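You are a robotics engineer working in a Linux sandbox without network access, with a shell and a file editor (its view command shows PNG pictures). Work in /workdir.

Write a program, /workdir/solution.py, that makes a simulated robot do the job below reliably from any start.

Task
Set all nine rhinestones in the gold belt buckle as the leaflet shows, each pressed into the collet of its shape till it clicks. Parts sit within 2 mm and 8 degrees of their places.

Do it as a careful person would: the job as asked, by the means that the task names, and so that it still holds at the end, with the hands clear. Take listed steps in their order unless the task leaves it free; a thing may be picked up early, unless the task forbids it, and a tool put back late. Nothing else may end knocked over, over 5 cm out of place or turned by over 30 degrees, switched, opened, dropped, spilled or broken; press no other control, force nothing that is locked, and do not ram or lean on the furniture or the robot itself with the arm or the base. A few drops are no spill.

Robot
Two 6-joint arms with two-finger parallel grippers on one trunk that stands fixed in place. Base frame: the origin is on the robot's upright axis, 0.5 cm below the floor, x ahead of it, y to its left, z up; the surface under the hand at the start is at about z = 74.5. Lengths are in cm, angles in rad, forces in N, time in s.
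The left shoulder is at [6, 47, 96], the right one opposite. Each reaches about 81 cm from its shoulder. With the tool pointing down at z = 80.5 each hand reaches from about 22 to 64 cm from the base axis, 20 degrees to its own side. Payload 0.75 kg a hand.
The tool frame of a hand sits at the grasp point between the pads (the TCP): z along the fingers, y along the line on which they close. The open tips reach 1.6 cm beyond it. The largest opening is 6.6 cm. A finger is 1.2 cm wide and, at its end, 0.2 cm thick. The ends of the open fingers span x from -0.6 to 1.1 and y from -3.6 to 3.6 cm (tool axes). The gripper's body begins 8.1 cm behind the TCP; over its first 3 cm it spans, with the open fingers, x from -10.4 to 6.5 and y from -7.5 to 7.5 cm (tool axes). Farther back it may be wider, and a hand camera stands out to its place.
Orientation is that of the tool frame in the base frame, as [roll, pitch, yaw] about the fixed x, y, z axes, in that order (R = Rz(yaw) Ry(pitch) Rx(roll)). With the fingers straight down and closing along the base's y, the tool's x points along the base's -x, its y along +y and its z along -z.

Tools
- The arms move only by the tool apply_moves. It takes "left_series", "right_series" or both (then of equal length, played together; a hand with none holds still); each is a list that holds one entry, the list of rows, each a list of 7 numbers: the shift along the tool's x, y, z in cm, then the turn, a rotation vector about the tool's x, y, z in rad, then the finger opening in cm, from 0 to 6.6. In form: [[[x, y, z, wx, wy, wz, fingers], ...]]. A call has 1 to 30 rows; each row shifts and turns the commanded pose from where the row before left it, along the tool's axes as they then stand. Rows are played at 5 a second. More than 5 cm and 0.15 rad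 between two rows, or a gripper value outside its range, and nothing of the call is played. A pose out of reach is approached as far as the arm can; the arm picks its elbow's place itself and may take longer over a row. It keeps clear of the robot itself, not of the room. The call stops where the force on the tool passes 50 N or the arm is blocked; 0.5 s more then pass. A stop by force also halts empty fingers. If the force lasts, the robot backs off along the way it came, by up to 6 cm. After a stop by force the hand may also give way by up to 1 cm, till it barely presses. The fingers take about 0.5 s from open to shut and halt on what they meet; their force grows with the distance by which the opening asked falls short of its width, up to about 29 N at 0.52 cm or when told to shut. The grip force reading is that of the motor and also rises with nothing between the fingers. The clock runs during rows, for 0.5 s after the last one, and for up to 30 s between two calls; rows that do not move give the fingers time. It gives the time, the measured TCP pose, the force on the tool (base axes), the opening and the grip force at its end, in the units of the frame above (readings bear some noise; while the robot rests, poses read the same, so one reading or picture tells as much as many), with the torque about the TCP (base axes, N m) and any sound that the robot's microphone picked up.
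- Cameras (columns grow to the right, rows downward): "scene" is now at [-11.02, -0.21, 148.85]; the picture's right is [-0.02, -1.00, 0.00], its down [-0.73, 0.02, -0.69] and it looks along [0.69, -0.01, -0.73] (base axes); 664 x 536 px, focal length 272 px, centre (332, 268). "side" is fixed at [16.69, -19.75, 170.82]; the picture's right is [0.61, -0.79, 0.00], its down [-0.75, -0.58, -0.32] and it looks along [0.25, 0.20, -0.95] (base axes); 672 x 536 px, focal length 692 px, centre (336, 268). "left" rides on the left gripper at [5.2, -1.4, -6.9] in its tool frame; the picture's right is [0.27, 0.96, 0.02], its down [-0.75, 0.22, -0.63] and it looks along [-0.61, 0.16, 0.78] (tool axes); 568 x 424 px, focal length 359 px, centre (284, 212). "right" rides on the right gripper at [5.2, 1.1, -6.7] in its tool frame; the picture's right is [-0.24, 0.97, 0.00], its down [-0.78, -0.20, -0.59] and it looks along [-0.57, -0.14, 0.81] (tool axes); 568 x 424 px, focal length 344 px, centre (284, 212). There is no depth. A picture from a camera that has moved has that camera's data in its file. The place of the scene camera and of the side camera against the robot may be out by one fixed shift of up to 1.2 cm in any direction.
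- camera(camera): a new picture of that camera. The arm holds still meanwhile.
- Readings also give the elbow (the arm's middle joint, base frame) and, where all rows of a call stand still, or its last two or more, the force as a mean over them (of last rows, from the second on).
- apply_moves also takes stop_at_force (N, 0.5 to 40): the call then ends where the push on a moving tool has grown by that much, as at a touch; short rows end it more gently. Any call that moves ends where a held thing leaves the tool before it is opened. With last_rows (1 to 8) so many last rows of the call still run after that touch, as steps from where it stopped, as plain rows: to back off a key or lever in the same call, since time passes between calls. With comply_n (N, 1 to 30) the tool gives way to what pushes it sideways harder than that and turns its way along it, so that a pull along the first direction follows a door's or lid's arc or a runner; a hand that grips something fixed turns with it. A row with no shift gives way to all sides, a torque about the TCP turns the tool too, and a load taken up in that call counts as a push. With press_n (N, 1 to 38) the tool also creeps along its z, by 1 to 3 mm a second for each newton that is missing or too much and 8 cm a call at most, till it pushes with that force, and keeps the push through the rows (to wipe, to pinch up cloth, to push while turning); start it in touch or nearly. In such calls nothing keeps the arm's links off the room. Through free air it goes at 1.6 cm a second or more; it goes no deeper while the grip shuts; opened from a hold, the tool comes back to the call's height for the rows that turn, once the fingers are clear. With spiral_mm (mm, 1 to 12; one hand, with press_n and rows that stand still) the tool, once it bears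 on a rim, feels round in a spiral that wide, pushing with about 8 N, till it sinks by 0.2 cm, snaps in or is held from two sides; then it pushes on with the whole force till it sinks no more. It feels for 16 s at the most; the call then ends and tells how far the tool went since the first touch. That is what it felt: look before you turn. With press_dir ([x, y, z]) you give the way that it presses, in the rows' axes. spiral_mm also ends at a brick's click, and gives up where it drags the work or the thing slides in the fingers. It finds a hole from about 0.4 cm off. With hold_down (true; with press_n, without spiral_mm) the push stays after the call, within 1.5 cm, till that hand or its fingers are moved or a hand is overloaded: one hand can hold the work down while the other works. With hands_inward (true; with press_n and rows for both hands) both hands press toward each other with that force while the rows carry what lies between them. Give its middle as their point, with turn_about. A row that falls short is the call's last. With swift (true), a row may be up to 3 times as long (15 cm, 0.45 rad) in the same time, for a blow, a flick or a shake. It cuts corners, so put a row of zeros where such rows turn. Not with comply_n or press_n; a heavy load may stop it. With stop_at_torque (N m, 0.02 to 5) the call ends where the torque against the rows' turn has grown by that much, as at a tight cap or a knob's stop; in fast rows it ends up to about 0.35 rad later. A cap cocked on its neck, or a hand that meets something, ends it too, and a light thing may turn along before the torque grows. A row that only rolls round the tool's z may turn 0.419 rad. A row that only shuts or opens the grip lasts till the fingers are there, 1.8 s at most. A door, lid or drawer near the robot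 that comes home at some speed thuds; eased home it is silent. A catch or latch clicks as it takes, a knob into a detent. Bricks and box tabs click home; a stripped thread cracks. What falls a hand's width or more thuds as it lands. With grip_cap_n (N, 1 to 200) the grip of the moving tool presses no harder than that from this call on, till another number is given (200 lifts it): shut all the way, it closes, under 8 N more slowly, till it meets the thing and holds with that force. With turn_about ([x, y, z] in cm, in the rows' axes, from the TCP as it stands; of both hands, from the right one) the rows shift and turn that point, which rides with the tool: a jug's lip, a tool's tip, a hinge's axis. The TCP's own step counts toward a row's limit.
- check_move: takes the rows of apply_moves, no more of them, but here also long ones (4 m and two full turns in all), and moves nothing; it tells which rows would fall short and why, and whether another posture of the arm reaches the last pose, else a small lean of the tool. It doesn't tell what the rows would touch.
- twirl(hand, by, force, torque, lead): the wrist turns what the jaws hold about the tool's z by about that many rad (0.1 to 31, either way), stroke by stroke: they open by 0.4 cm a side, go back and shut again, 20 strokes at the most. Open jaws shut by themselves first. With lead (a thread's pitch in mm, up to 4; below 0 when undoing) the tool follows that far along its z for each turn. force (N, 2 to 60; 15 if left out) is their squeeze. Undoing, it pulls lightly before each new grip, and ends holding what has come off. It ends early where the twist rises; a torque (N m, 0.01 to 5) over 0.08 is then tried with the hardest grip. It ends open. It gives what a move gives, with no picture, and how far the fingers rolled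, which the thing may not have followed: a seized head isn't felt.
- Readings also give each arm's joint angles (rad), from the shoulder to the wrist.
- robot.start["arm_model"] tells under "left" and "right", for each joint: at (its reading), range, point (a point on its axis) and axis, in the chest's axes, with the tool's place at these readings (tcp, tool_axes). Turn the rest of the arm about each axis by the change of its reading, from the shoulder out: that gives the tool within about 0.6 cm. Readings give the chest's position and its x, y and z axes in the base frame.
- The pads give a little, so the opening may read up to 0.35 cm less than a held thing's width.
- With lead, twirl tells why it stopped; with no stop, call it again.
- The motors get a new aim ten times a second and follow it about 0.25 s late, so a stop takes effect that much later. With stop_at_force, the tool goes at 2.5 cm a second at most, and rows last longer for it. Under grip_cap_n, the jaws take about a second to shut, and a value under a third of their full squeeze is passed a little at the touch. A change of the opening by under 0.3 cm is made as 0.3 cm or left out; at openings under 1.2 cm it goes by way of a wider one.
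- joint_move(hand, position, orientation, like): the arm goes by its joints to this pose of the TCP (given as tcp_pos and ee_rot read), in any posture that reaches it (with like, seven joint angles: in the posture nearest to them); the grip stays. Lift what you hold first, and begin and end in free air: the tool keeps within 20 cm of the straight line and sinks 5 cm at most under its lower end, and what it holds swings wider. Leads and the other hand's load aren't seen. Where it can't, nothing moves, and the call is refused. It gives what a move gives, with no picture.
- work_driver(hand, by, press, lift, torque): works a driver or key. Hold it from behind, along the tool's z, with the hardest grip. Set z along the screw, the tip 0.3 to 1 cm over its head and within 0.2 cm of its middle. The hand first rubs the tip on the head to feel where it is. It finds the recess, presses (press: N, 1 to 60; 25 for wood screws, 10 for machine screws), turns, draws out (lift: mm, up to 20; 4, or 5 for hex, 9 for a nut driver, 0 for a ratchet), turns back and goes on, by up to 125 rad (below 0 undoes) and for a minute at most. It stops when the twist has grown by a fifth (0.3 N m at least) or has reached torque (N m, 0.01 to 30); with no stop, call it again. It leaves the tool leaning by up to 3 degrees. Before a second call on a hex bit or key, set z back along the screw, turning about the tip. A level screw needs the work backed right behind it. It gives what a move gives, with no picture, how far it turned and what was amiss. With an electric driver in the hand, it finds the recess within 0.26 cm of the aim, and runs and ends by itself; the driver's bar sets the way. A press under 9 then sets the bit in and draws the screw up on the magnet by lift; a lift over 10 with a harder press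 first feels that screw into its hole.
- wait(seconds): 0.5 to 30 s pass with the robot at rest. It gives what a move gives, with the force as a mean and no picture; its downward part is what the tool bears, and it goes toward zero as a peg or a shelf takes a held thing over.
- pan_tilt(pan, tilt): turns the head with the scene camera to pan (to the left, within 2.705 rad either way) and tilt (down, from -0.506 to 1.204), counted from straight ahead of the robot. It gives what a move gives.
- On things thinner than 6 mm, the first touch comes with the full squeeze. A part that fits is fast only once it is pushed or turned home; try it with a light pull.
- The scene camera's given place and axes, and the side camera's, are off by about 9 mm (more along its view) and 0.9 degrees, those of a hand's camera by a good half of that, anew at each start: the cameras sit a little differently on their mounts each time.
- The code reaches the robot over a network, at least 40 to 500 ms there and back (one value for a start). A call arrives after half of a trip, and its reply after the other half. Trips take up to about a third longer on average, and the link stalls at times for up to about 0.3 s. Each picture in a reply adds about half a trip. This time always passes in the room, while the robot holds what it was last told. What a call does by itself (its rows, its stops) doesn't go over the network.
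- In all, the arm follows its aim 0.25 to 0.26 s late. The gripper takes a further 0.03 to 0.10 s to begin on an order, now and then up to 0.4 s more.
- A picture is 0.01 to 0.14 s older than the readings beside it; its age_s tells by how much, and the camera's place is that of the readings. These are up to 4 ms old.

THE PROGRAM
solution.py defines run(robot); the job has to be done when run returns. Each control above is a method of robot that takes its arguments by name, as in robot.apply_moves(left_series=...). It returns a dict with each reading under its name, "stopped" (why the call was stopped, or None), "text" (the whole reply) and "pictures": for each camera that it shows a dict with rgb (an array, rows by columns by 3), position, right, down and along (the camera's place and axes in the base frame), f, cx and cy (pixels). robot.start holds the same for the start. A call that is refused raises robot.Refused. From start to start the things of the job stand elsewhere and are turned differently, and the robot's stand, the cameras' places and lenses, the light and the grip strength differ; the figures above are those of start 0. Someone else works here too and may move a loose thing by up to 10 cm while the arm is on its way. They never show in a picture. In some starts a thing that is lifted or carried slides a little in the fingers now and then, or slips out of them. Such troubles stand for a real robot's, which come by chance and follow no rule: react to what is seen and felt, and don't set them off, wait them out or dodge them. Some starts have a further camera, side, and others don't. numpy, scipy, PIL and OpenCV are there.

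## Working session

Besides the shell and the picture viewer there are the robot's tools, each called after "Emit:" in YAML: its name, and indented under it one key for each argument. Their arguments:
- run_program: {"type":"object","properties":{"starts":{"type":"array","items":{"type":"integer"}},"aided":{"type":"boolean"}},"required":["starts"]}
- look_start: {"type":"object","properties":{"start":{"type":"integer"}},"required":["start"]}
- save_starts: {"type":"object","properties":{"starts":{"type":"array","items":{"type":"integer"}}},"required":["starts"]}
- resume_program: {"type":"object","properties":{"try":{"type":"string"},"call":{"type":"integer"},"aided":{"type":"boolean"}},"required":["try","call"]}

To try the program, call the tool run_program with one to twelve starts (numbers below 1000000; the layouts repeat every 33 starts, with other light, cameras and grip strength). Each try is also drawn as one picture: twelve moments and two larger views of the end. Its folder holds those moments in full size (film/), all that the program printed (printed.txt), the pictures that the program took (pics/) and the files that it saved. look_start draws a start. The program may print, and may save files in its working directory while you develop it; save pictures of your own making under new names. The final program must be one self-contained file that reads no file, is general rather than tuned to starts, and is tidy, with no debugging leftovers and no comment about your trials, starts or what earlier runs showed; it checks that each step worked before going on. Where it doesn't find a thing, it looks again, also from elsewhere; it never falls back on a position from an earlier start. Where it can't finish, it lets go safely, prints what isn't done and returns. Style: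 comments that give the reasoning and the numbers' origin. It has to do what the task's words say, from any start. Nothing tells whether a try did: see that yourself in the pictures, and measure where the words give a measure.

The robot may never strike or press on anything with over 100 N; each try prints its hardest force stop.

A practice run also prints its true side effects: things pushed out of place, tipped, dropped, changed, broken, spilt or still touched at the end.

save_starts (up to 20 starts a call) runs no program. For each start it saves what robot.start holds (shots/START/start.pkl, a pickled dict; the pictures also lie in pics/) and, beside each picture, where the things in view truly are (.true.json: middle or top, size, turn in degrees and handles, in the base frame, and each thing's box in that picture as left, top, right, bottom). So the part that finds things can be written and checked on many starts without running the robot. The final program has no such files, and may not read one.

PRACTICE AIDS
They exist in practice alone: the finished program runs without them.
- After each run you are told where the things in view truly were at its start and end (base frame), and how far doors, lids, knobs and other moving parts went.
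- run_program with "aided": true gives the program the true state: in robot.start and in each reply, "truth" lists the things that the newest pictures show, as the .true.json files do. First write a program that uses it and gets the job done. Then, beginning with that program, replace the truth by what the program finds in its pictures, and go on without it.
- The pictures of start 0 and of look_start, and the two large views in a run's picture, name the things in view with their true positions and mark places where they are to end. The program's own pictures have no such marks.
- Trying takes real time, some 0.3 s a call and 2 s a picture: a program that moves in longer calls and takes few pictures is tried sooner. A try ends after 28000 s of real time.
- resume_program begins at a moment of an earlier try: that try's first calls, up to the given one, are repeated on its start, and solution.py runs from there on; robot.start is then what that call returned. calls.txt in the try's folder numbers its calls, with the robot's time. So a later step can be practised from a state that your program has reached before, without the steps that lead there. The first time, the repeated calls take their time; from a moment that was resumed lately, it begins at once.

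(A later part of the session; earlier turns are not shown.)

View /workdir/dev/leaf.png

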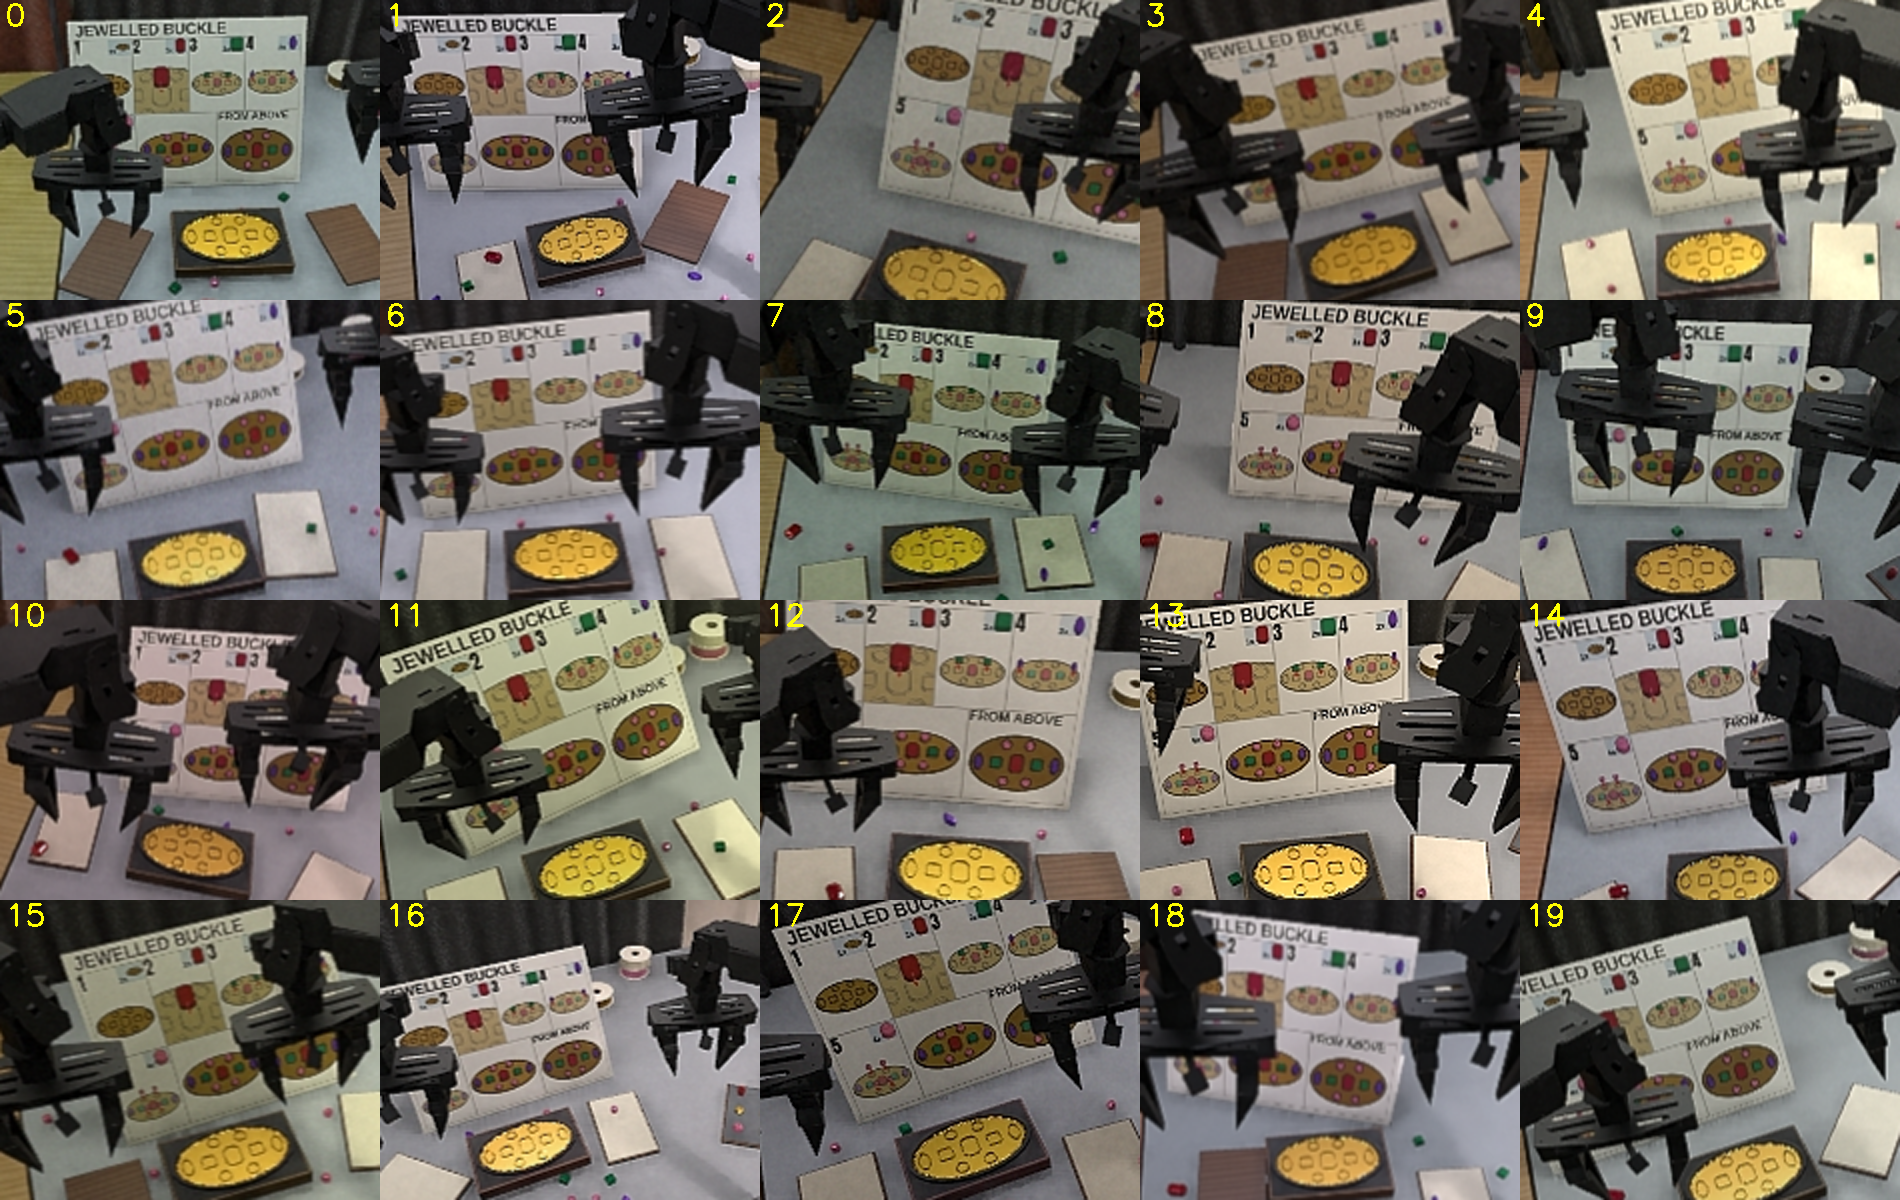

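```bash
cd /workdir; cat > dev/base.py <<'E'
import numpy as np, cv2, pickle, time
from scipy.spatial.transform import Rotation as Rot
np.set_printoptions(precision=3, suppress=True, linewidth=200)
LOG=[]
def rec(name,r,**kw):
    d={k:v for k,v in r.items() if k!='pictures'}
    d['pictures']={c:dict(p) for c,p in r.get('pictures',{}).items()}
    d['call']=name; d.update(kw); LOG.append(d); return r
def save():
    pickle.dump(LOG,open('log.pkl','wb'))
def pose(r,h):
    return np.array(r[h+'_tcp_pos']),Rot.from_euler('xyz',r[h+'_ee_rot']).as_matrix()
def toolR(head,lean):
    # head: azimuth of tool x; lean>0: fingers point toward tool x side
    x=np.array([np.cos(head),np.sin(head),0]); z=np.array([0,0,-1.]); y=np.cross(z,x)
    return np.c_[x,y,z]@Rot.from_rotvec([0,lean,0]).as_matrix()
class Arm:
    def __init__(s,robot,h):
        s.robot=robot;s.h=h;s.p,s.R=pose(robot.start,h);s.cp,s.cR=s.p.copy(),s.R.copy();s.g=6.6
    def rows(s,p,R,g,step=3.0,n=None):
        w=Rot.from_matrix(s.cR.T@R).as_rotvec(); d=p-s.cp
        n=n or max(1,int(np.ceil(max(np.linalg.norm(d)/step,np.linalg.norm(w)/0.14))))
        out=[]
        for i in range(n):
            out.append([float(v) for v in [*(s.cR.T@d/n),*(w/n),g]]); s.cR=s.cR@Rot.from_rotvec(w/n).as_matrix()
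        s.cp=np.array(p,float); s.g=g
        return out
    def go(s,p=None,R=None,g=None,step=3.0,n=None,tail=0,**kw):
        p=s.cp if p is None else np.array(p,float); R=s.cR if R is None else R; g=s.g if g is None else g
        rows=s.rows(p,R,g,step,n)+[[0,0,0,0,0,0,g]]*tail
        for i in range(0,len(rows),30):
            r=rec('move',s.robot.apply_moves(**{s.h+'_series':[rows[i:i+30]]},**kw),cp=s.cp.copy(),cR=s.cR.copy(),hand=s.h)
        s.p,s.R=pose(r,s.h); s.r=r
        print(s.h,'t',r['t'],'cmd',s.cp,'err',s.p-s.cp,'rot',np.degrees(Rot.from_matrix(s.R@s.cR.T).as_rotvec()),'F',r[s.h+'_contact_force'],'q',r[s.h+'_joint angles'],r['stopped'],list(r['pictures']))
        return r
E
cat > dev/e1.py <<'E'
def run(robot):
    try: main(robot)
    finally: save()
def main(robot):
    rec('start',robot.start)
    print([x for x in dir(robot) if not x.startswith('_')])
    L=Arm(robot,'left');Rr=Arm(robot,'right')
    t=time.time(); r=L.go(); print(time.time()-t, r['text'], list(r))
    L.go(); L.go()
    Rr.go([30,-40,105]); L.go([30,40,105])
    r=rec('pan',robot.pan_tilt(pan=0,tilt=0.9)); print(r['text'],list(r['pictures']))
    r=rec('cam',robot.camera(camera='scene')); print(r['text'],list(r))
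    L.go([38,12,95],toolR(np.pi,0))
    L.go([38,12,95],toolR(-np.pi/2,0))
    L.go([43,3,88],toolR(-np.pi/2,0.4))
    r=rec('cam',robot.camera(camera='left')); print(r['text'],list(r),r.get('truth'))
    L.go([46,1,83],toolR(-np.pi/2,0.4))
    rec('cam',robot.camera(camera='left'))
    for g in (4,2.5,1.3,0):
        L.go(g=g,tail=3); rec('cam',robot.camera(camera='left'))
    L.go([46,1,80],g=3); rec('cam',robot.camera(camera='left'))
    for ax in range(3):
        for d in [.1]*6+[-.1]*6:
            e=np.zeros(3);e[ax]=d
            L.go(L.cp+e)
    r=robot.check_move(left_series=[[[20,0,0,0,0,0,3]]]); print(r)
    L.go([46,16.5,83]); L.go([46,16.5,80],g=6.6); rec('cam',robot.camera(camera='left'))
    L.go([40.4,20.7,80],toolR(-np.pi/2,0)); rec('cam',robot.camera(camera='left'))
    L.go([38.8,26.4,79],toolR(-np.pi/2,-.3)); rec('cam',robot.camera(camera='left'))
    L.go([38.8,26.4,88]); L.go([36.6,-1.2,88],toolR(-np.pi/2,0.3)); L.go([36.6,-1.2,79]); rec('cam',robot.camera(camera='left'))
E
cat dev/base.py dev/e1.py > solution.py
```

```text
(no output)
```

Emit:
run_program:
  starts: [1]
  aided: true

```text
start 1: the program ran to its end; ended at 79 s after 71 calls; force stops 0; side effects: none; picture: runs/003_start1/film.png
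truly, at the start (base frame, cm): oblong red rhinestone middle [46.0, 16.5, 75.0], turned 156.0 degrees; square green rhinestone middle [58.9, -29.5, 73.9], turned -24.0 degrees; square green rhinestone middle [40.4, 20.7, 75.0], turned -154.0 degrees; pointed purple rhinestone middle [37.3, -17.6, 73.9], turned 156.0 degrees; pointed purple rhinestone middle [38.8, 26.4, 73.9], turned -118.0 degrees; round pink rhinestone middle [56.4, -7.1, 73.9], turned -19.0 degrees; round pink rhinestone middle [39.7, -28.2, 73.9], turned -134.0 degrees; round pink rhinestone middle [36.6, -1.2, 73.9], turned -110.0 degrees; round pink rhinestone middle [31.9, -21.5, 73.9], turned 98.0 degrees; stone board middle [40.3, 16.7, 73.8], turned -81.0 degrees; gold belt buckle middle [46.6, 0.6, 75.9], turned -83.0 degrees; stone board middle [50.0, -18.6, 73.8], turned 57.0 degrees
truly, at the end (base frame, cm): oblong red rhinestone middle [37.9, 13.6, 75.0], turned 158.0 degrees; square green rhinestone middle [58.9, -29.5, 73.9], turned -24.0 degrees; square green rhinestone middle [40.4, 20.7, 75.0], turned -154.0 degrees; pointed purple rhinestone middle [37.3, -17.6, 73.9], turned 156.0 degrees; pointed purple rhinestone middle [38.8, 26.4, 73.9], turned -118.0 degrees; round pink rhinestone middle [56.4, -7.1, 73.9], turned -19.0 degrees; round pink rhinestone middle [39.7, -28.2, 73.9], turned -134.0 degrees; round pink rhinestone middle [36.6, -1.2, 73.9], turned -110.0 degrees; round pink rhinestone middle [31.9, -21.5, 73.9], turned 98.0 degrees; gold belt buckle middle [46.6, 0.6, 75.9], turned -83.0 degrees; stone board middle [40.3, 16.7, 73.8], turned -81.0 degrees; stone board middle [50.0, -18.6, 73.8], turned 57.0 degrees; faceted pink bead middle [46.9, -37.8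, 75.0], turned -90.0 degrees; round cream bead middle [46.9, -42.7, 74.9], turned -90.0 degrees; leaflet middle [71.8, 7.5, 86.5], turned -98.0 degrees; gold spacer bead middle [51.7, -37.8, 74.7], turned -90.0 degrees
tone', 'centre': [39.7, -28.2, 73.9], 'size': [1.3, 1.3, 1.2], 'yaw': -134.0, 'tilt': 0, 'foot_top_z': [73.3, 74.5]}, {'name': 'round pink rhinestone', 'centre': [36.6, -1.2, 73.9], 'size': [1.3, 1.3, 1.2], 'yaw': -110.0, 'tilt': 0, 'foot_top_z': [73.3, 74.5]}, {'name': 'round pink rhinestone', 'centre': [31.9, -21.5, 73.9], 'size': [1.3, 1.3, 1.2], 'yaw': 98.0, 'tilt': 0, 'foot_top_z': [73.3, 74.5]}, {'name': 'gold belt buckle', 'centre': [46.6, 0.6, 75.9], 'size': [15.9, 9.6, 0.7], 'yaw': -83.0, 'tilt': 0, 'foot_top_z': [75.6, 76.3]}, {'name': 'stone board', 'centre': [40.3, 16.7, 73.8], 'size': [10.9, 17.8, 1.1], 'yaw': -81.0, 'tilt': 0, 'foot_top_z': [73.3, 74.4]}, {'name': 'stone board', 'centre': [50.0, -18.6, 73.8], 'size': [10.9, 17.8, 1.1], 'yaw': 57.0, 'tilt': 180, 'foot_top_z': [73.3, 74.4]}, {'name': 'leaflet', 'centre': [71.8, 7.5, 86.5], 'size': [41.7, 19.1, 26.4], 'yaw': -98.0, 'tilt': 0, 'foot_top_z': [73.3, 99.6]}, {'name': 'faceted pink bead', 'centre': [46.9, -37.8, 75.0], 'size': [1.8, 1.8, 1.5], 'yaw': -90.0, 'tilt': 0, 'foot_top_z': [74.2, 75.8]}, {'name': 'round cream bead', 'centre': [46.9, -42.7, 74.9], 'size': [1.6, 1.6, 1.3], 'yaw': -90.0, 'tilt': 0, 'foot_top_z': [74.2, 75.5]}, {'name': 'gold spacer bead', 'centre': [51.7, -37.8, 74.7], 'size': [1.5, 1.5, 0.9], 'yaw': -90.0, 'tilt': 0, 'foot_top_z': [74.2, 75.1]}], 'pictures': {}}
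left t 67.4 cmd [46.  16.5 83. ] err [-0.2  -0.1  -0.54] rot [0.339 0.826 0.273] F [3.7, -2.5, -1.1] q [0.52, 0.579, 0.0, 1.592, 0.476, 0.836, 1.798] None []
left t 68.8 cmd [46.  16.5 80. ] err [ 0.01 -0.31  0.7 ] rot [-0.401 -0.032  0.116] F [-0.1, -1.2, 1.7] q [0.52, 0.614, 0.0, 1.604, 0.51, 0.78, 1.751] None []
left t 70.6 cmd [40.4 20.7 80. ] err [-0.05 -0.21 -0.37] rot [-0.402  0.492  0.158] F [3.9, -2.1, -3.1] q [0.651, 0.534, 0.0, 1.731, 0.016, 0.88, 2.215] None []
left t 72.4 cmd [38.8 26.4 79. ] err [ 0.2  -0.24  0.22] rot [-0.974  0.197  0.047] F [1.1, -0.8, -0.9] q [0.674, 0.532, 0.0, 1.787, -0.255, 1.019, 2.402] None []
left t 74.1 cmd [38.8 26.4 88. ] err [-0.37  0.19 -0.79] rot [0.513 0.854 0.657] F [0.0, 0.5, -2.5] q [0.679, 0.372, 0.0, 1.742, -0.239, 1.246, 2.361] None []
left t 76.9 cmd [36.6 -1.2 88. ] err [0.2  0.55 0.03] rot [ 0.974  0.087 -0.038] F [-2.6, 3.6, -0.3] q [0.937, 0.674, 0.0, 1.185, 0.194, 1.061, 2.431] None []
left t 78.3 cmd [36.6 -1.2 79. ] err [ 0.58 -0.01  0.62] rot [-0.228 -0.198  0.737] F [-0.5, 0.2, 1.2] q [0.937, 0.806, 0.0, 1.243, 0.23, 0.855, 2.389] None []
```

```bash
cd /workdir; ls runs/003_start1 runs/003_start1/pics; cut -c1-260 runs/003_start1/printed.txt | grep -v '^left_\|^right_\|^chest' | head -120; grep -n "check\|short" runs/003_start1/printed.txt | cut -c1-900
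```

```text
runs/003_start1:
calls.txt
film
film.png
log.pkl
pics
printed.txt
solution.py

runs/003_start1/pics:
000_left.json
000_left.png
000_right.json
000_right.png
000_scene.json
000_scene.png
000_side.json
000_side.png
008_scene.json
008_scene.png
013_left.json
013_left.png
015_left.json
015_left.png
018_left.json
018_left.png
020_left.json
020_left.png
022_left.json
022_left.png
025_left.json
025_left.png
027_left.json
027_left.png
074_left.json
074_left.png
076_left.json
076_left.png
078_left.json
078_left.png
084_left.json
084_left.png
['Refused', 'start']
left t 0.9 cmd [ 31.14  16.79 105.8 ] err [0.01 0.   0.  ] rot [0.    0.    0.115] F [0.6, -1.3, -0.2] q [0.876, 0.129, 0.0, 1.415, 0.0, 1.62, 0.871] None []
0.3319427967071533 t: 0.9
left joints allow a turn about the tool's z of: [3.84, -2.094]
head pan, tilt: [-0.15, 0.984] ['stopped', 'text', 't', 'left_tcp_pos', 'left_ee_rot', 'left_contact_force', 'left_mean force', 'left_wrist_torque', 'left_opening', 'left_gripper_force', 'left_joint angles', 'left_elbow', 'right_tcp_pos', 'right_ee_rot', 'righ
left t 1.9 cmd [ 31.14  16.79 105.8 ] err [0.01 0.   0.  ] rot [0.    0.    0.115] F [-0.4, -1.0, -0.2] q [0.876, 0.129, 0.0, 1.415, 0.0, 1.62, 0.871] None []
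left t 2.8 cmd [ 31.14  16.79 105.8 ] err [0.01 0.   0.  ] rot [0.    0.    0.115] F [0.6, -1.1, 0.4] q [0.876, 0.129, 0.0, 1.415, 0.0, 1.62, 0.871] None []
right t 5.8 cmd [ 30. -40. 105.] err [-0.04  0.05 -0.24] rot [ 0.744  0.346 -0.182] F [2.2, 0.1, 0.5] q [0.284, -0.347, 0.0, 1.969, 0.002, 1.539, 0.283] None []
left t 8.2 cmd [ 30.  40. 105.] err [ 0.03 -0.25 -0.03] rot [-0.916  0.175  0.243] F [2.1, -1.1, 0.9] q [0.29, -0.346, 0.0, 1.958, 0.002, 1.545, 0.288] None []
t: 9.5
head pan, tilt: [0.0, 0.901] []
taken ['stopped', 'text', 'taken', 'truth', 'pictures']
left t 12.9 cmd [38. 12. 95.] err [ 0.08  0.26 -0.03] rot [ 0.206  0.229 -0.034] F [-3.7, 3.7, -1.1] q [0.826, 0.431, 0.0, 1.333, 0.002, 1.381, 0.824] None []
left t 16.1 cmd [38. 12. 95.] err [ 0.1   0.11 -0.01] rot [ 0.229  0.091 -0.183] F [0.1, 1.2, 0.5] q [0.827, 0.435, 0.0, 1.33, 0.0, 1.381, 2.393] None []
left t 17.8 cmd [43.  3. 88.] err [-0.47 -0.06 -0.05] rot [ 0.916  0.456 -0.085] F [-3.8, 4.4, 0.5] q [0.784, 0.67, 0.0, 1.216, 0.326, 1.007, 2.211] None []
taken ['stopped', 'text', 'taken', 'truth', 'pictures'] [{'name': 'oblong red rhinestone', 'centre': [46.0, 16.5, 75.0], 'size': [2.0, 3.0, 1.2], 'yaw': 156.0, 'tilt': 0, 'foot_top_z': [74.4, 75.6]}, {'name': 'square green rhinestone', 'centre': [58.9, -29.5, 
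left t 19.6 cmd [46.  1. 83.] err [-0.41 -0.1  -0.07] rot [ 0.515  0.455 -0.087] F [-5.1, 5.0, 0.6] q [0.77, 0.871, 0.0, 1.016, 0.337, 1.005, 2.196] None []
left t 21.7 cmd [46.  1. 83.] err [-0.38 -0.13 -0.11] rot [ 0.343  0.666 -0.176] F [-5.3, 3.7, 1.1] q [0.768, 0.874, 0.0, 1.012, 0.344, 1.007, 2.189] None []
left t 23.7 cmd [46.  1. 83.] err [-0.32 -0.08 -0.12] rot [ 0.401  0.454 -0.202] F [-2.2, 3.3, 0.4] q [0.768, 0.874, 0.0, 1.012, 0.34, 1.005, 2.189] None []
left t 25.9 cmd [46.  1. 83.] err [-0.36 -0.13 -0.08] rot [ 0.286  0.665 -0.234] F [-4.2, 4.8, 0.5] q [0.768, 0.876, 0.0, 1.009, 0.342, 1.011, 2.189] None []
left t 28.0 cmd [46.  1. 83.] err [-0.19 -0.11 -0.1 ] rot [ 0.401  0.084 -0.162] F [-0.8, 0.3, 0.7] q [0.768, 0.876, 0.0, 1.009, 0.335, 1.005, 2.19] None []
left t 29.9 cmd [46.  1. 80.] err [-0.1  -0.31  0.39] rot [-0.173 -0.189 -0.332] F [0.0, -0.3, 1.5] q [0.768, 0.916, 0.0, 1.023, 0.356, 0.944, 2.159] None []
left t 31.3 cmd [46.1  1.  80. ] err [-0.3  -0.21  0.11] rot [ 0.229  0.083 -0.448] F [-3.8, 3.2, 1.7] q [0.768, 0.92, 0.0, 1.023, 0.354, 0.948, 2.159] None []
left t 32.2 cmd [46.2  1.  80. ] err [-0.4  -0.14 -0.01] rot [ 0.287  0.189 -0.378] F [-5.4, 4.0, -0.1] q [0.766, 0.923, 0.0, 1.023, 0.354, 0.949, 2.159] None []
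left t 33.2 cmd [46.3  1.  80. ] err [-0.36 -0.2   0.04] rot [ 0.287  0.189 -0.378] F [-5.1, 3.5, 0.8] q [0.764, 0.927, 0.0, 1.012, 0.353, 0.955, 2.159] None []
left t 34.2 cmd [46.4  1.  80. ] err [-0.32 -0.21 -0.01] rot [ 0.287  0.189 -0.378] F [-6.1, 5.3, 1.0] q [0.764, 0.932, 0.0, 1.004, 0.353, 0.96, 2.159] None []
left t 35.1 cmd [46.5  1.  80. ] err [-0.26 -0.23  0.01] rot [ 0.287  0.189 -0.378] F [-5.1, 5.2, 0.9] q [0.763, 0.935, 0.0, 0.993, 0.351, 0.965, 2.161] None []
left t 36.1 cmd [46.6  1.  80. ] err [-0.31 -0.16  0.04] rot [ 0.287  0.189 -0.378] F [-4.3, 3.9, 0.9] q [0.761, 0.937, 0.0, 0.993, 0.351, 0.967, 2.161] None []
left t 37.1 cmd [46.5  1.  80. ] err [-0.2  -0.16  0.04] rot [ 0.287  0.189 -0.378] F [-0.6, 1.5, -0.6] q [0.761, 0.937, 0.0, 0.993, 0.351, 0.967, 2.161] None []
left t 38.0 cmd [46.4  1.  80. ] err [-0.03 -0.21  0.05] rot [ 0.115 -0.032 -0.285] F [1.7, -1.5, 0.3] q [0.761, 0.937, 0.0, 0.993, 0.351, 0.962, 2.161] None []
left t 39.0 cmd [46.3  1.  80. ] err [ 0.09 -0.22  0.04] rot [ 0.114 -0.084 -0.148] F [2.1, -2.6, 1.0] q [0.761, 0.937, 0.0, 0.993, 0.351, 0.96, 2.161] None []
left t 40.0 cmd [46.2  1.  80. ] err [ 0.04 -0.06 -0.32] rot [ 0.401  0.19  -0.091] F [3.1, -2.7, 0.2] q [0.761, 0.937, 0.0, 1.004, 0.351, 0.955, 2.161] None []
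left t 40.9 cmd [46.1  1.  80. ] err [ 0.07  0.02 -0.48] rot [ 0.515  0.296 -0.021] F [2.9, -3.0, -1.6] q [0.761, 0.937, 0.0, 1.009, 0.351, 0.953, 2.161] None []
left t 41.9 cmd [46.  1. 80.] err [ 0.06  0.18 -0.74] rot [ 0.744  0.456 -0.029] F [3.5, -3.2, -1.4] q [0.761, 0.937, 0.0, 1.018, 0.351, 0.949, 2.161] None []
left t 42.9 cmd [46.   1.1 80. ] err [ 0.04  0.1  -0.79] rot [0.743 0.562 0.042] F [4.4, -3.6, -0.8] q [0.761, 0.937, 0.0, 1.019, 0.351, 0.948, 2.161] None []
left t 43.8 cmd [46.   1.2 80. ] err [-0.18  0.15 -1.11] rot [1.028 0.831 0.163] F [4.3, -5.2, -2.2] q [0.761, 0.937, 0.0, 1.03, 0.353, 0.944, 2.161] None []
left t 44.8 cmd [46.   1.3 80. ] err [-0.19  0.05 -1.12] rot [1.028 0.831 0.163] F [4.9, -4.8, -1.7] q [0.761, 0.937, 0.0, 1.03, 0.353, 0.944, 2.161] None []
left t 45.8 cmd [46.   1.4 80. ] err [-0.27  0.01 -1.16] rot [1.083 1.044 0.191] F [5.0, -4.9, -1.4] q [0.761, 0.934, 0.0, 1.038, 0.354, 0.941, 2.161] None []
left t 46.8 cmd [46.   1.5 80. ] err [-0.31 -0.06 -1.15] rot [1.027 1.042 0.076] F [5.5, -4.9, -1.7] q [0.761, 0.932, 0.0, 1.042, 0.354, 0.941, 2.159] None []
left t 47.7 cmd [46.   1.6 80. ] err [-0.38 -0.08 -1.14] rot [1.028 0.935 0.005] F [5.0, -4.9, -2.1] q [0.761, 0.927, 0.0, 1.049, 0.356, 0.935, 2.155] None []
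left t 48.7 cmd [46.   1.5 80. ] err [-0.39  0.03 -1.14] rot [1.028 0.935 0.005] F [1.7, -1.4, -1.9] q [0.761, 0.927, 0.0, 1.051, 0.356, 0.935, 2.155] None []
left t 49.7 cmd [46.   1.4 80. ] err [-0.39  0.13 -1.15] rot [1.028 0.935 0.005] F [-0.6, -0.4, -1.1] q [0.761, 0.927, 0.0, 1.051, 0.356, 0.935, 2.155] None []
left t 50.6 cmd [46.   1.3 80. ] err [-0.38  0.22 -1.09] rot [1.028 0.935 0.005] F [-2.2, 1.6, -1.3] q [0.761, 0.927, 0.0, 1.049, 0.356, 0.937, 2.155] None []
left t 51.6 cmd [46.   1.2 80. ] err [-0.3   0.25 -0.87] rot [ 0.916  0.827 -0.181] F [-2.2, 2.4, -1.0] q [0.761, 0.927, 0.0, 1.042, 0.356, 0.942, 2.155] None []
left t 52.6 cmd [46.   1.1 80. ] err [-0.21  0.27 -0.74] rot [ 0.858  0.775 -0.045] F [-2.7, 2.8, -1.6] q [0.761, 0.927, 0.0, 1.037, 0.354, 0.944, 2.157] None []
left t 53.5 cmd [46.  1. 80.] err [-0.06  0.24 -0.49] rot [ 0.629  0.561 -0.016] F [-3.1, 3.2, 0.9] q [0.761, 0.927, 0.0, 1.028, 0.354, 0.948, 2.159] None []
left t 54.5 cmd [46.   1.  80.1] err [-0.08  0.27 -0.59] rot [0.686 0.615 0.02 ] F [-2.4, 2.6, 0.6] q [0.761, 0.927, 0.0, 1.028, 0.353, 0.949, 2.161] None []
left t 55.5 cmd [46.   1.  80.2] err [-0.1   0.25 -0.6 ] rot [0.686 0.615 0.02 ] F [-3.3, 3.1, -0.4] q [0.761, 0.927, 0.0, 1.026, 0.353, 0.953, 2.161] None []
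left t 56.4 cmd [46.   1.  80.3] err [-0.09  0.25 -0.7 ] rot [0.686 0.615 0.02 ] F [-1.0, 0.8, -0.4] q [0.761, 0.927, 0.0, 1.026, 0.353, 0.953, 2.162] None []
left t 57.4 cmd [46.   1.  80.4] err [-0.1   0.26 -0.81] rot [ 0.8    0.721 -0.023] F [-1.3, 1.1, -1.3] q [0.761, 0.927, 0.0, 1.026, 0.353, 0.953, 2.164] None []
left t 58.4 cmd [46.   1.  80.5] err [-0.12  0.28 -0.91] rot [0.8   0.722 0.091] F [-0.6, 1.1, -1.4] q [0.761, 0.927, 0.0, 1.026, 0.351, 0.955, 2.164] None []
left t 59.3 cmd [46.   1.  80.6] err [-0.13  0.29 -1.02] rot [0.914 0.829 0.048] F [0.6, 0.8, -1.0] q [0.761, 0.927, 0.0, 1.026, 0.351, 0.955, 2.164] None []
left t 60.3 cmd [46.   1.  80.5] err [-0.13  0.29 -0.92] rot [0.914 0.829 0.048] F [1.0, 0.7, -2.0] q [0.761, 0.927, 0.0, 1.026, 0.351, 0.955, 2.164] None []
left t 61.3 cmd [46.   1.  80.4] err [-0.13  0.29 -0.82] rot [0.914 0.829 0.048] F [0.6, -0.6, -1.5] q [0.761, 0.927, 0.0, 1.026, 0.351, 0.955, 2.164] None []
left t 62.2 cmd [46.   1.  80.3] err [-0.12  0.28 -0.72] rot [0.8   0.722 0.091] F [1.3, -0.9, 0.0] q [0.761, 0.927, 0.0, 1.026, 0.351, 0.955, 2.164] None []
left t 63.2 cmd [46.   1.  80.2] err [-0.1   0.27 -0.61] rot [0.8   0.722 0.091] F [0.2, -0.4, -1.6] q [0.761, 0.927, 0.0, 1.026, 0.351, 0.953, 2.164] None []
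left t 64.2 cmd [46.   1.  80.1] err [-0.06  0.24 -0.5 ] rot [0.743 0.616 0.135] F [-0.9, 1.5, 0.0] q [0.761, 0.927, 0.0, 1.026, 0.351, 0.951, 2.164] None []
left t 65.1 cmd [46.  1. 80.] err [-0.06  0.24 -0.4 ] rot [0.743 0.616 0.135] F [-1.1, 2.4, 0.3] q [0.761, 0.927, 0.0, 1.026, 0.351, 0.951, 2.164] None []
{'stopped': None, 'text': 'left hand would fall short: row 1 (row 1: joint 2 at its end (1 is at the shoulder); short by 12.7 cm and 0.0 rad; no clear posture reaches the last pose from here)', 'left hand would fall short': 'row 1 (row 1: joint 2 at its end (1
left t 67.4 cmd [46.  16.5 83. ] err [-0.2  -0.1  -0.54] rot [0.339 0.826 0.273] F [3.7, -2.5, -1.1] q [0.52, 0.579, 0.0, 1.592, 0.476, 0.836, 1.798] None []
left t 68.8 cmd [46.  16.5 80. ] err [ 0.01 -0.31  0.7 ] rot [-0.401 -0.032  0.116] F [-0.1, -1.2, 1.7] q [0.52, 0.614, 0.0, 1.604, 0.51, 0.78, 1.751] None []
left t 70.6 cmd [40.4 20.7 80. ] err [-0.05 -0.21 -0.37] rot [-0.402  0.492  0.158] F [3.9, -2.1, -3.1] q [0.651, 0.534, 0.0, 1.731, 0.016, 0.88, 2.215] None []
left t 72.4 cmd [38.8 26.4 79. ] err [ 0.2  -0.24  0.22] rot [-0.974  0.197  0.047] F [1.1, -0.8, -0.9] q [0.674, 0.532, 0.0, 1.787, -0.255, 1.019, 2.402] None []
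left t 74.1 cmd [38.8 26.4 88. ] err [-0.37  0.19 -0.79] rot [0.513 0.854 0.657] F [0.0, 0.5, -2.5] q [0.679, 0.372, 0.0, 1.742, -0.239, 1.246, 2.361] None []
left t 76.9 cmd [36.6 -1.2 88. ] err [0.2  0.55 0.03] rot [ 0.974  0.087 -0.038] F [-2.6, 3.6, -0.3] q [0.937, 0.674, 0.0, 1.185, 0.194, 1.061, 2.431] None []
left t 78.3 cmd [36.6 -1.2 79. ] err [ 0.58 -0.01  0.62] rot [-0.228 -0.198  0.737] F [-0.5, 0.2, 1.2] q [0.937, 0.806, 0.0, 1.243, 0.23, 0.855, 2.389] None []
97:{'stopped': None, 'text': 'left hand would fall short: row 1 (row 1: joint 2 at its end (1 is at the shoulder); short by 12.7 cm and 0.0 rad; no clear posture reaches the last pose from here)', 'left hand would fall short': 'row 1 (row 1: joint 2 at its end (1 is at the shoulder); short by 12.7 cm and 0.0 rad; no clear posture reaches the last pose from here)', 'truth': [{'name': 'oblong red rhinestone', 'centre': [46.0, 16.5, 75.0], 'size': [2.0, 3.0, 1.2], 'yaw': 156.0, 'tilt': 0, 'foot_top_z': [74.4, 75.6]}, {'name': 'square green rhinestone', 'centre': [58.9, -29.5, 73.9], 'size': [1.7, 1.7, 1.2], 'yaw': -24.0, 'tilt': 0, 'foot_top_z': [73.3, 74.5]}, {'name': 'square green rhinestone', 'centre': [40.4, 20.7, 75.0], 'size': [1.7, 1.7, 1.2], 'yaw': -154.0, 'tilt': 0, 'foot_top_z': [74.4, 75.6]}, {'name': 'pointed purple rhinestone', 'centre': [37.3, -17.6, 73.9], 'size': [1.3, 2.5, 
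```

View /workdir/runs/003_start1/film.png

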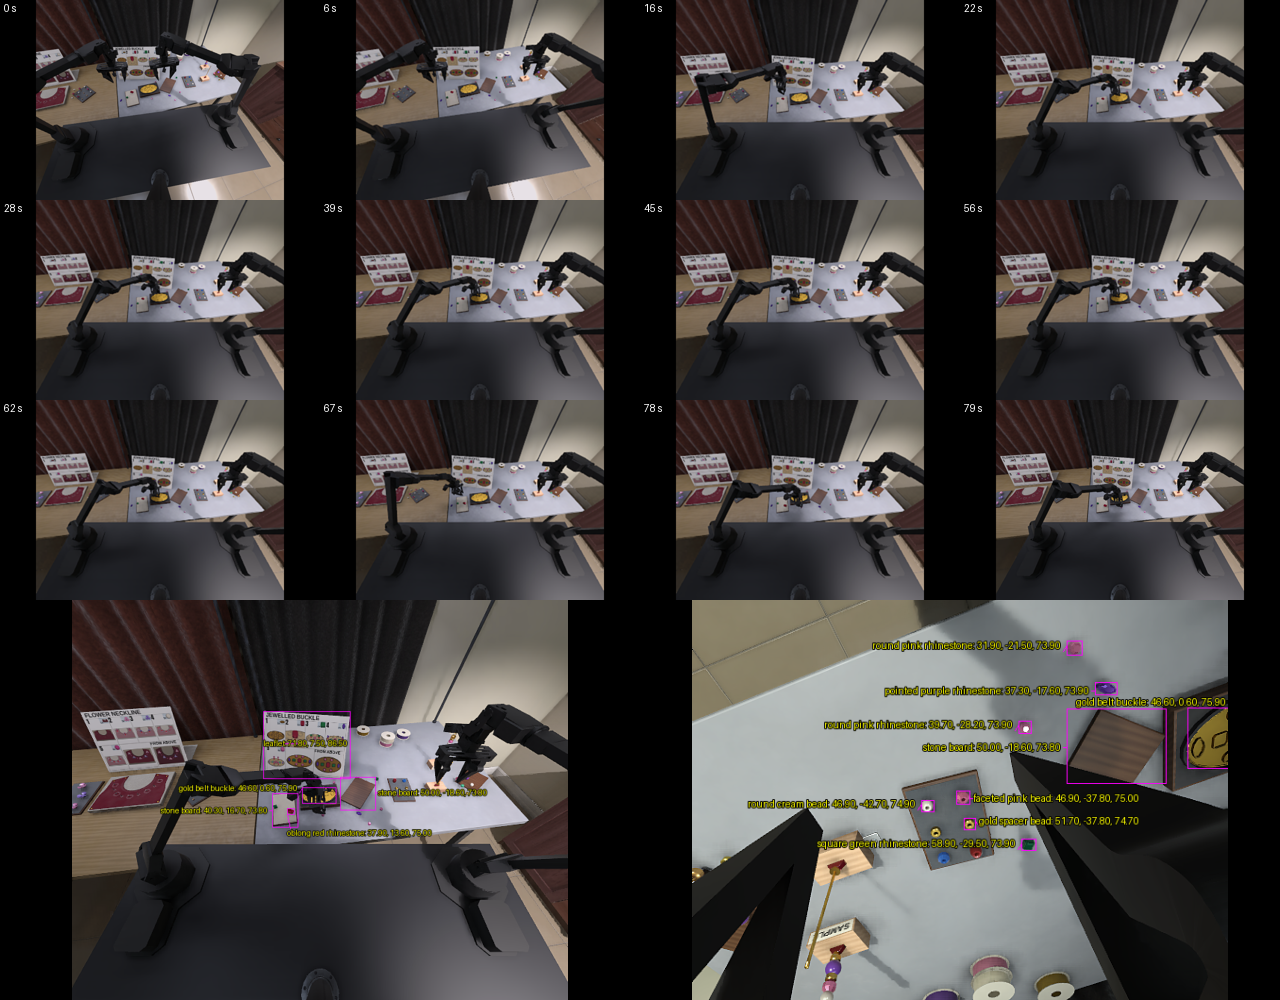

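```bash
cd /workdir; cat > dev/mont.py <<'E'
import sys,cv2,numpy as np,os
out,cols,sc=sys.argv[1],int(sys.argv[2]),float(sys.argv[3])
ims=[]
for f in sys.argv[4:]:
    i=cv2.imread(f); i=cv2.resize(i,None,fx=sc,fy=sc,interpolation=cv2.INTER_CUBIC if sc>1 else cv2.INTER_AREA)
    cv2.putText(i,os.path.basename(f)[:-4],(3,14),0,.5,(0,255,255),1); ims.append(i)
h=max(i.shape[0] for i in ims);w=max(i.shape[1] for i in ims)
rows=-(-len(ims)//cols); m=np.zeros((rows*h,cols*w,3),np.uint8)
for k,i in enumerate(ims): m[k//cols*h:k//cols*h+i.shape[0],k%cols*w:k%cols*w+i.shape[1]]=i
cv2.imwrite(out,m)
E
cd runs/003_start1/pics; python3 ../../../dev/mont.py /workdir/dev/m.png 3 1 013_left.png 015_left.png 020_left.png 022_left.png 025_left.png 027_left.png 076_left.png 078_left.png 084_left.png
```

```text
(no output)
```

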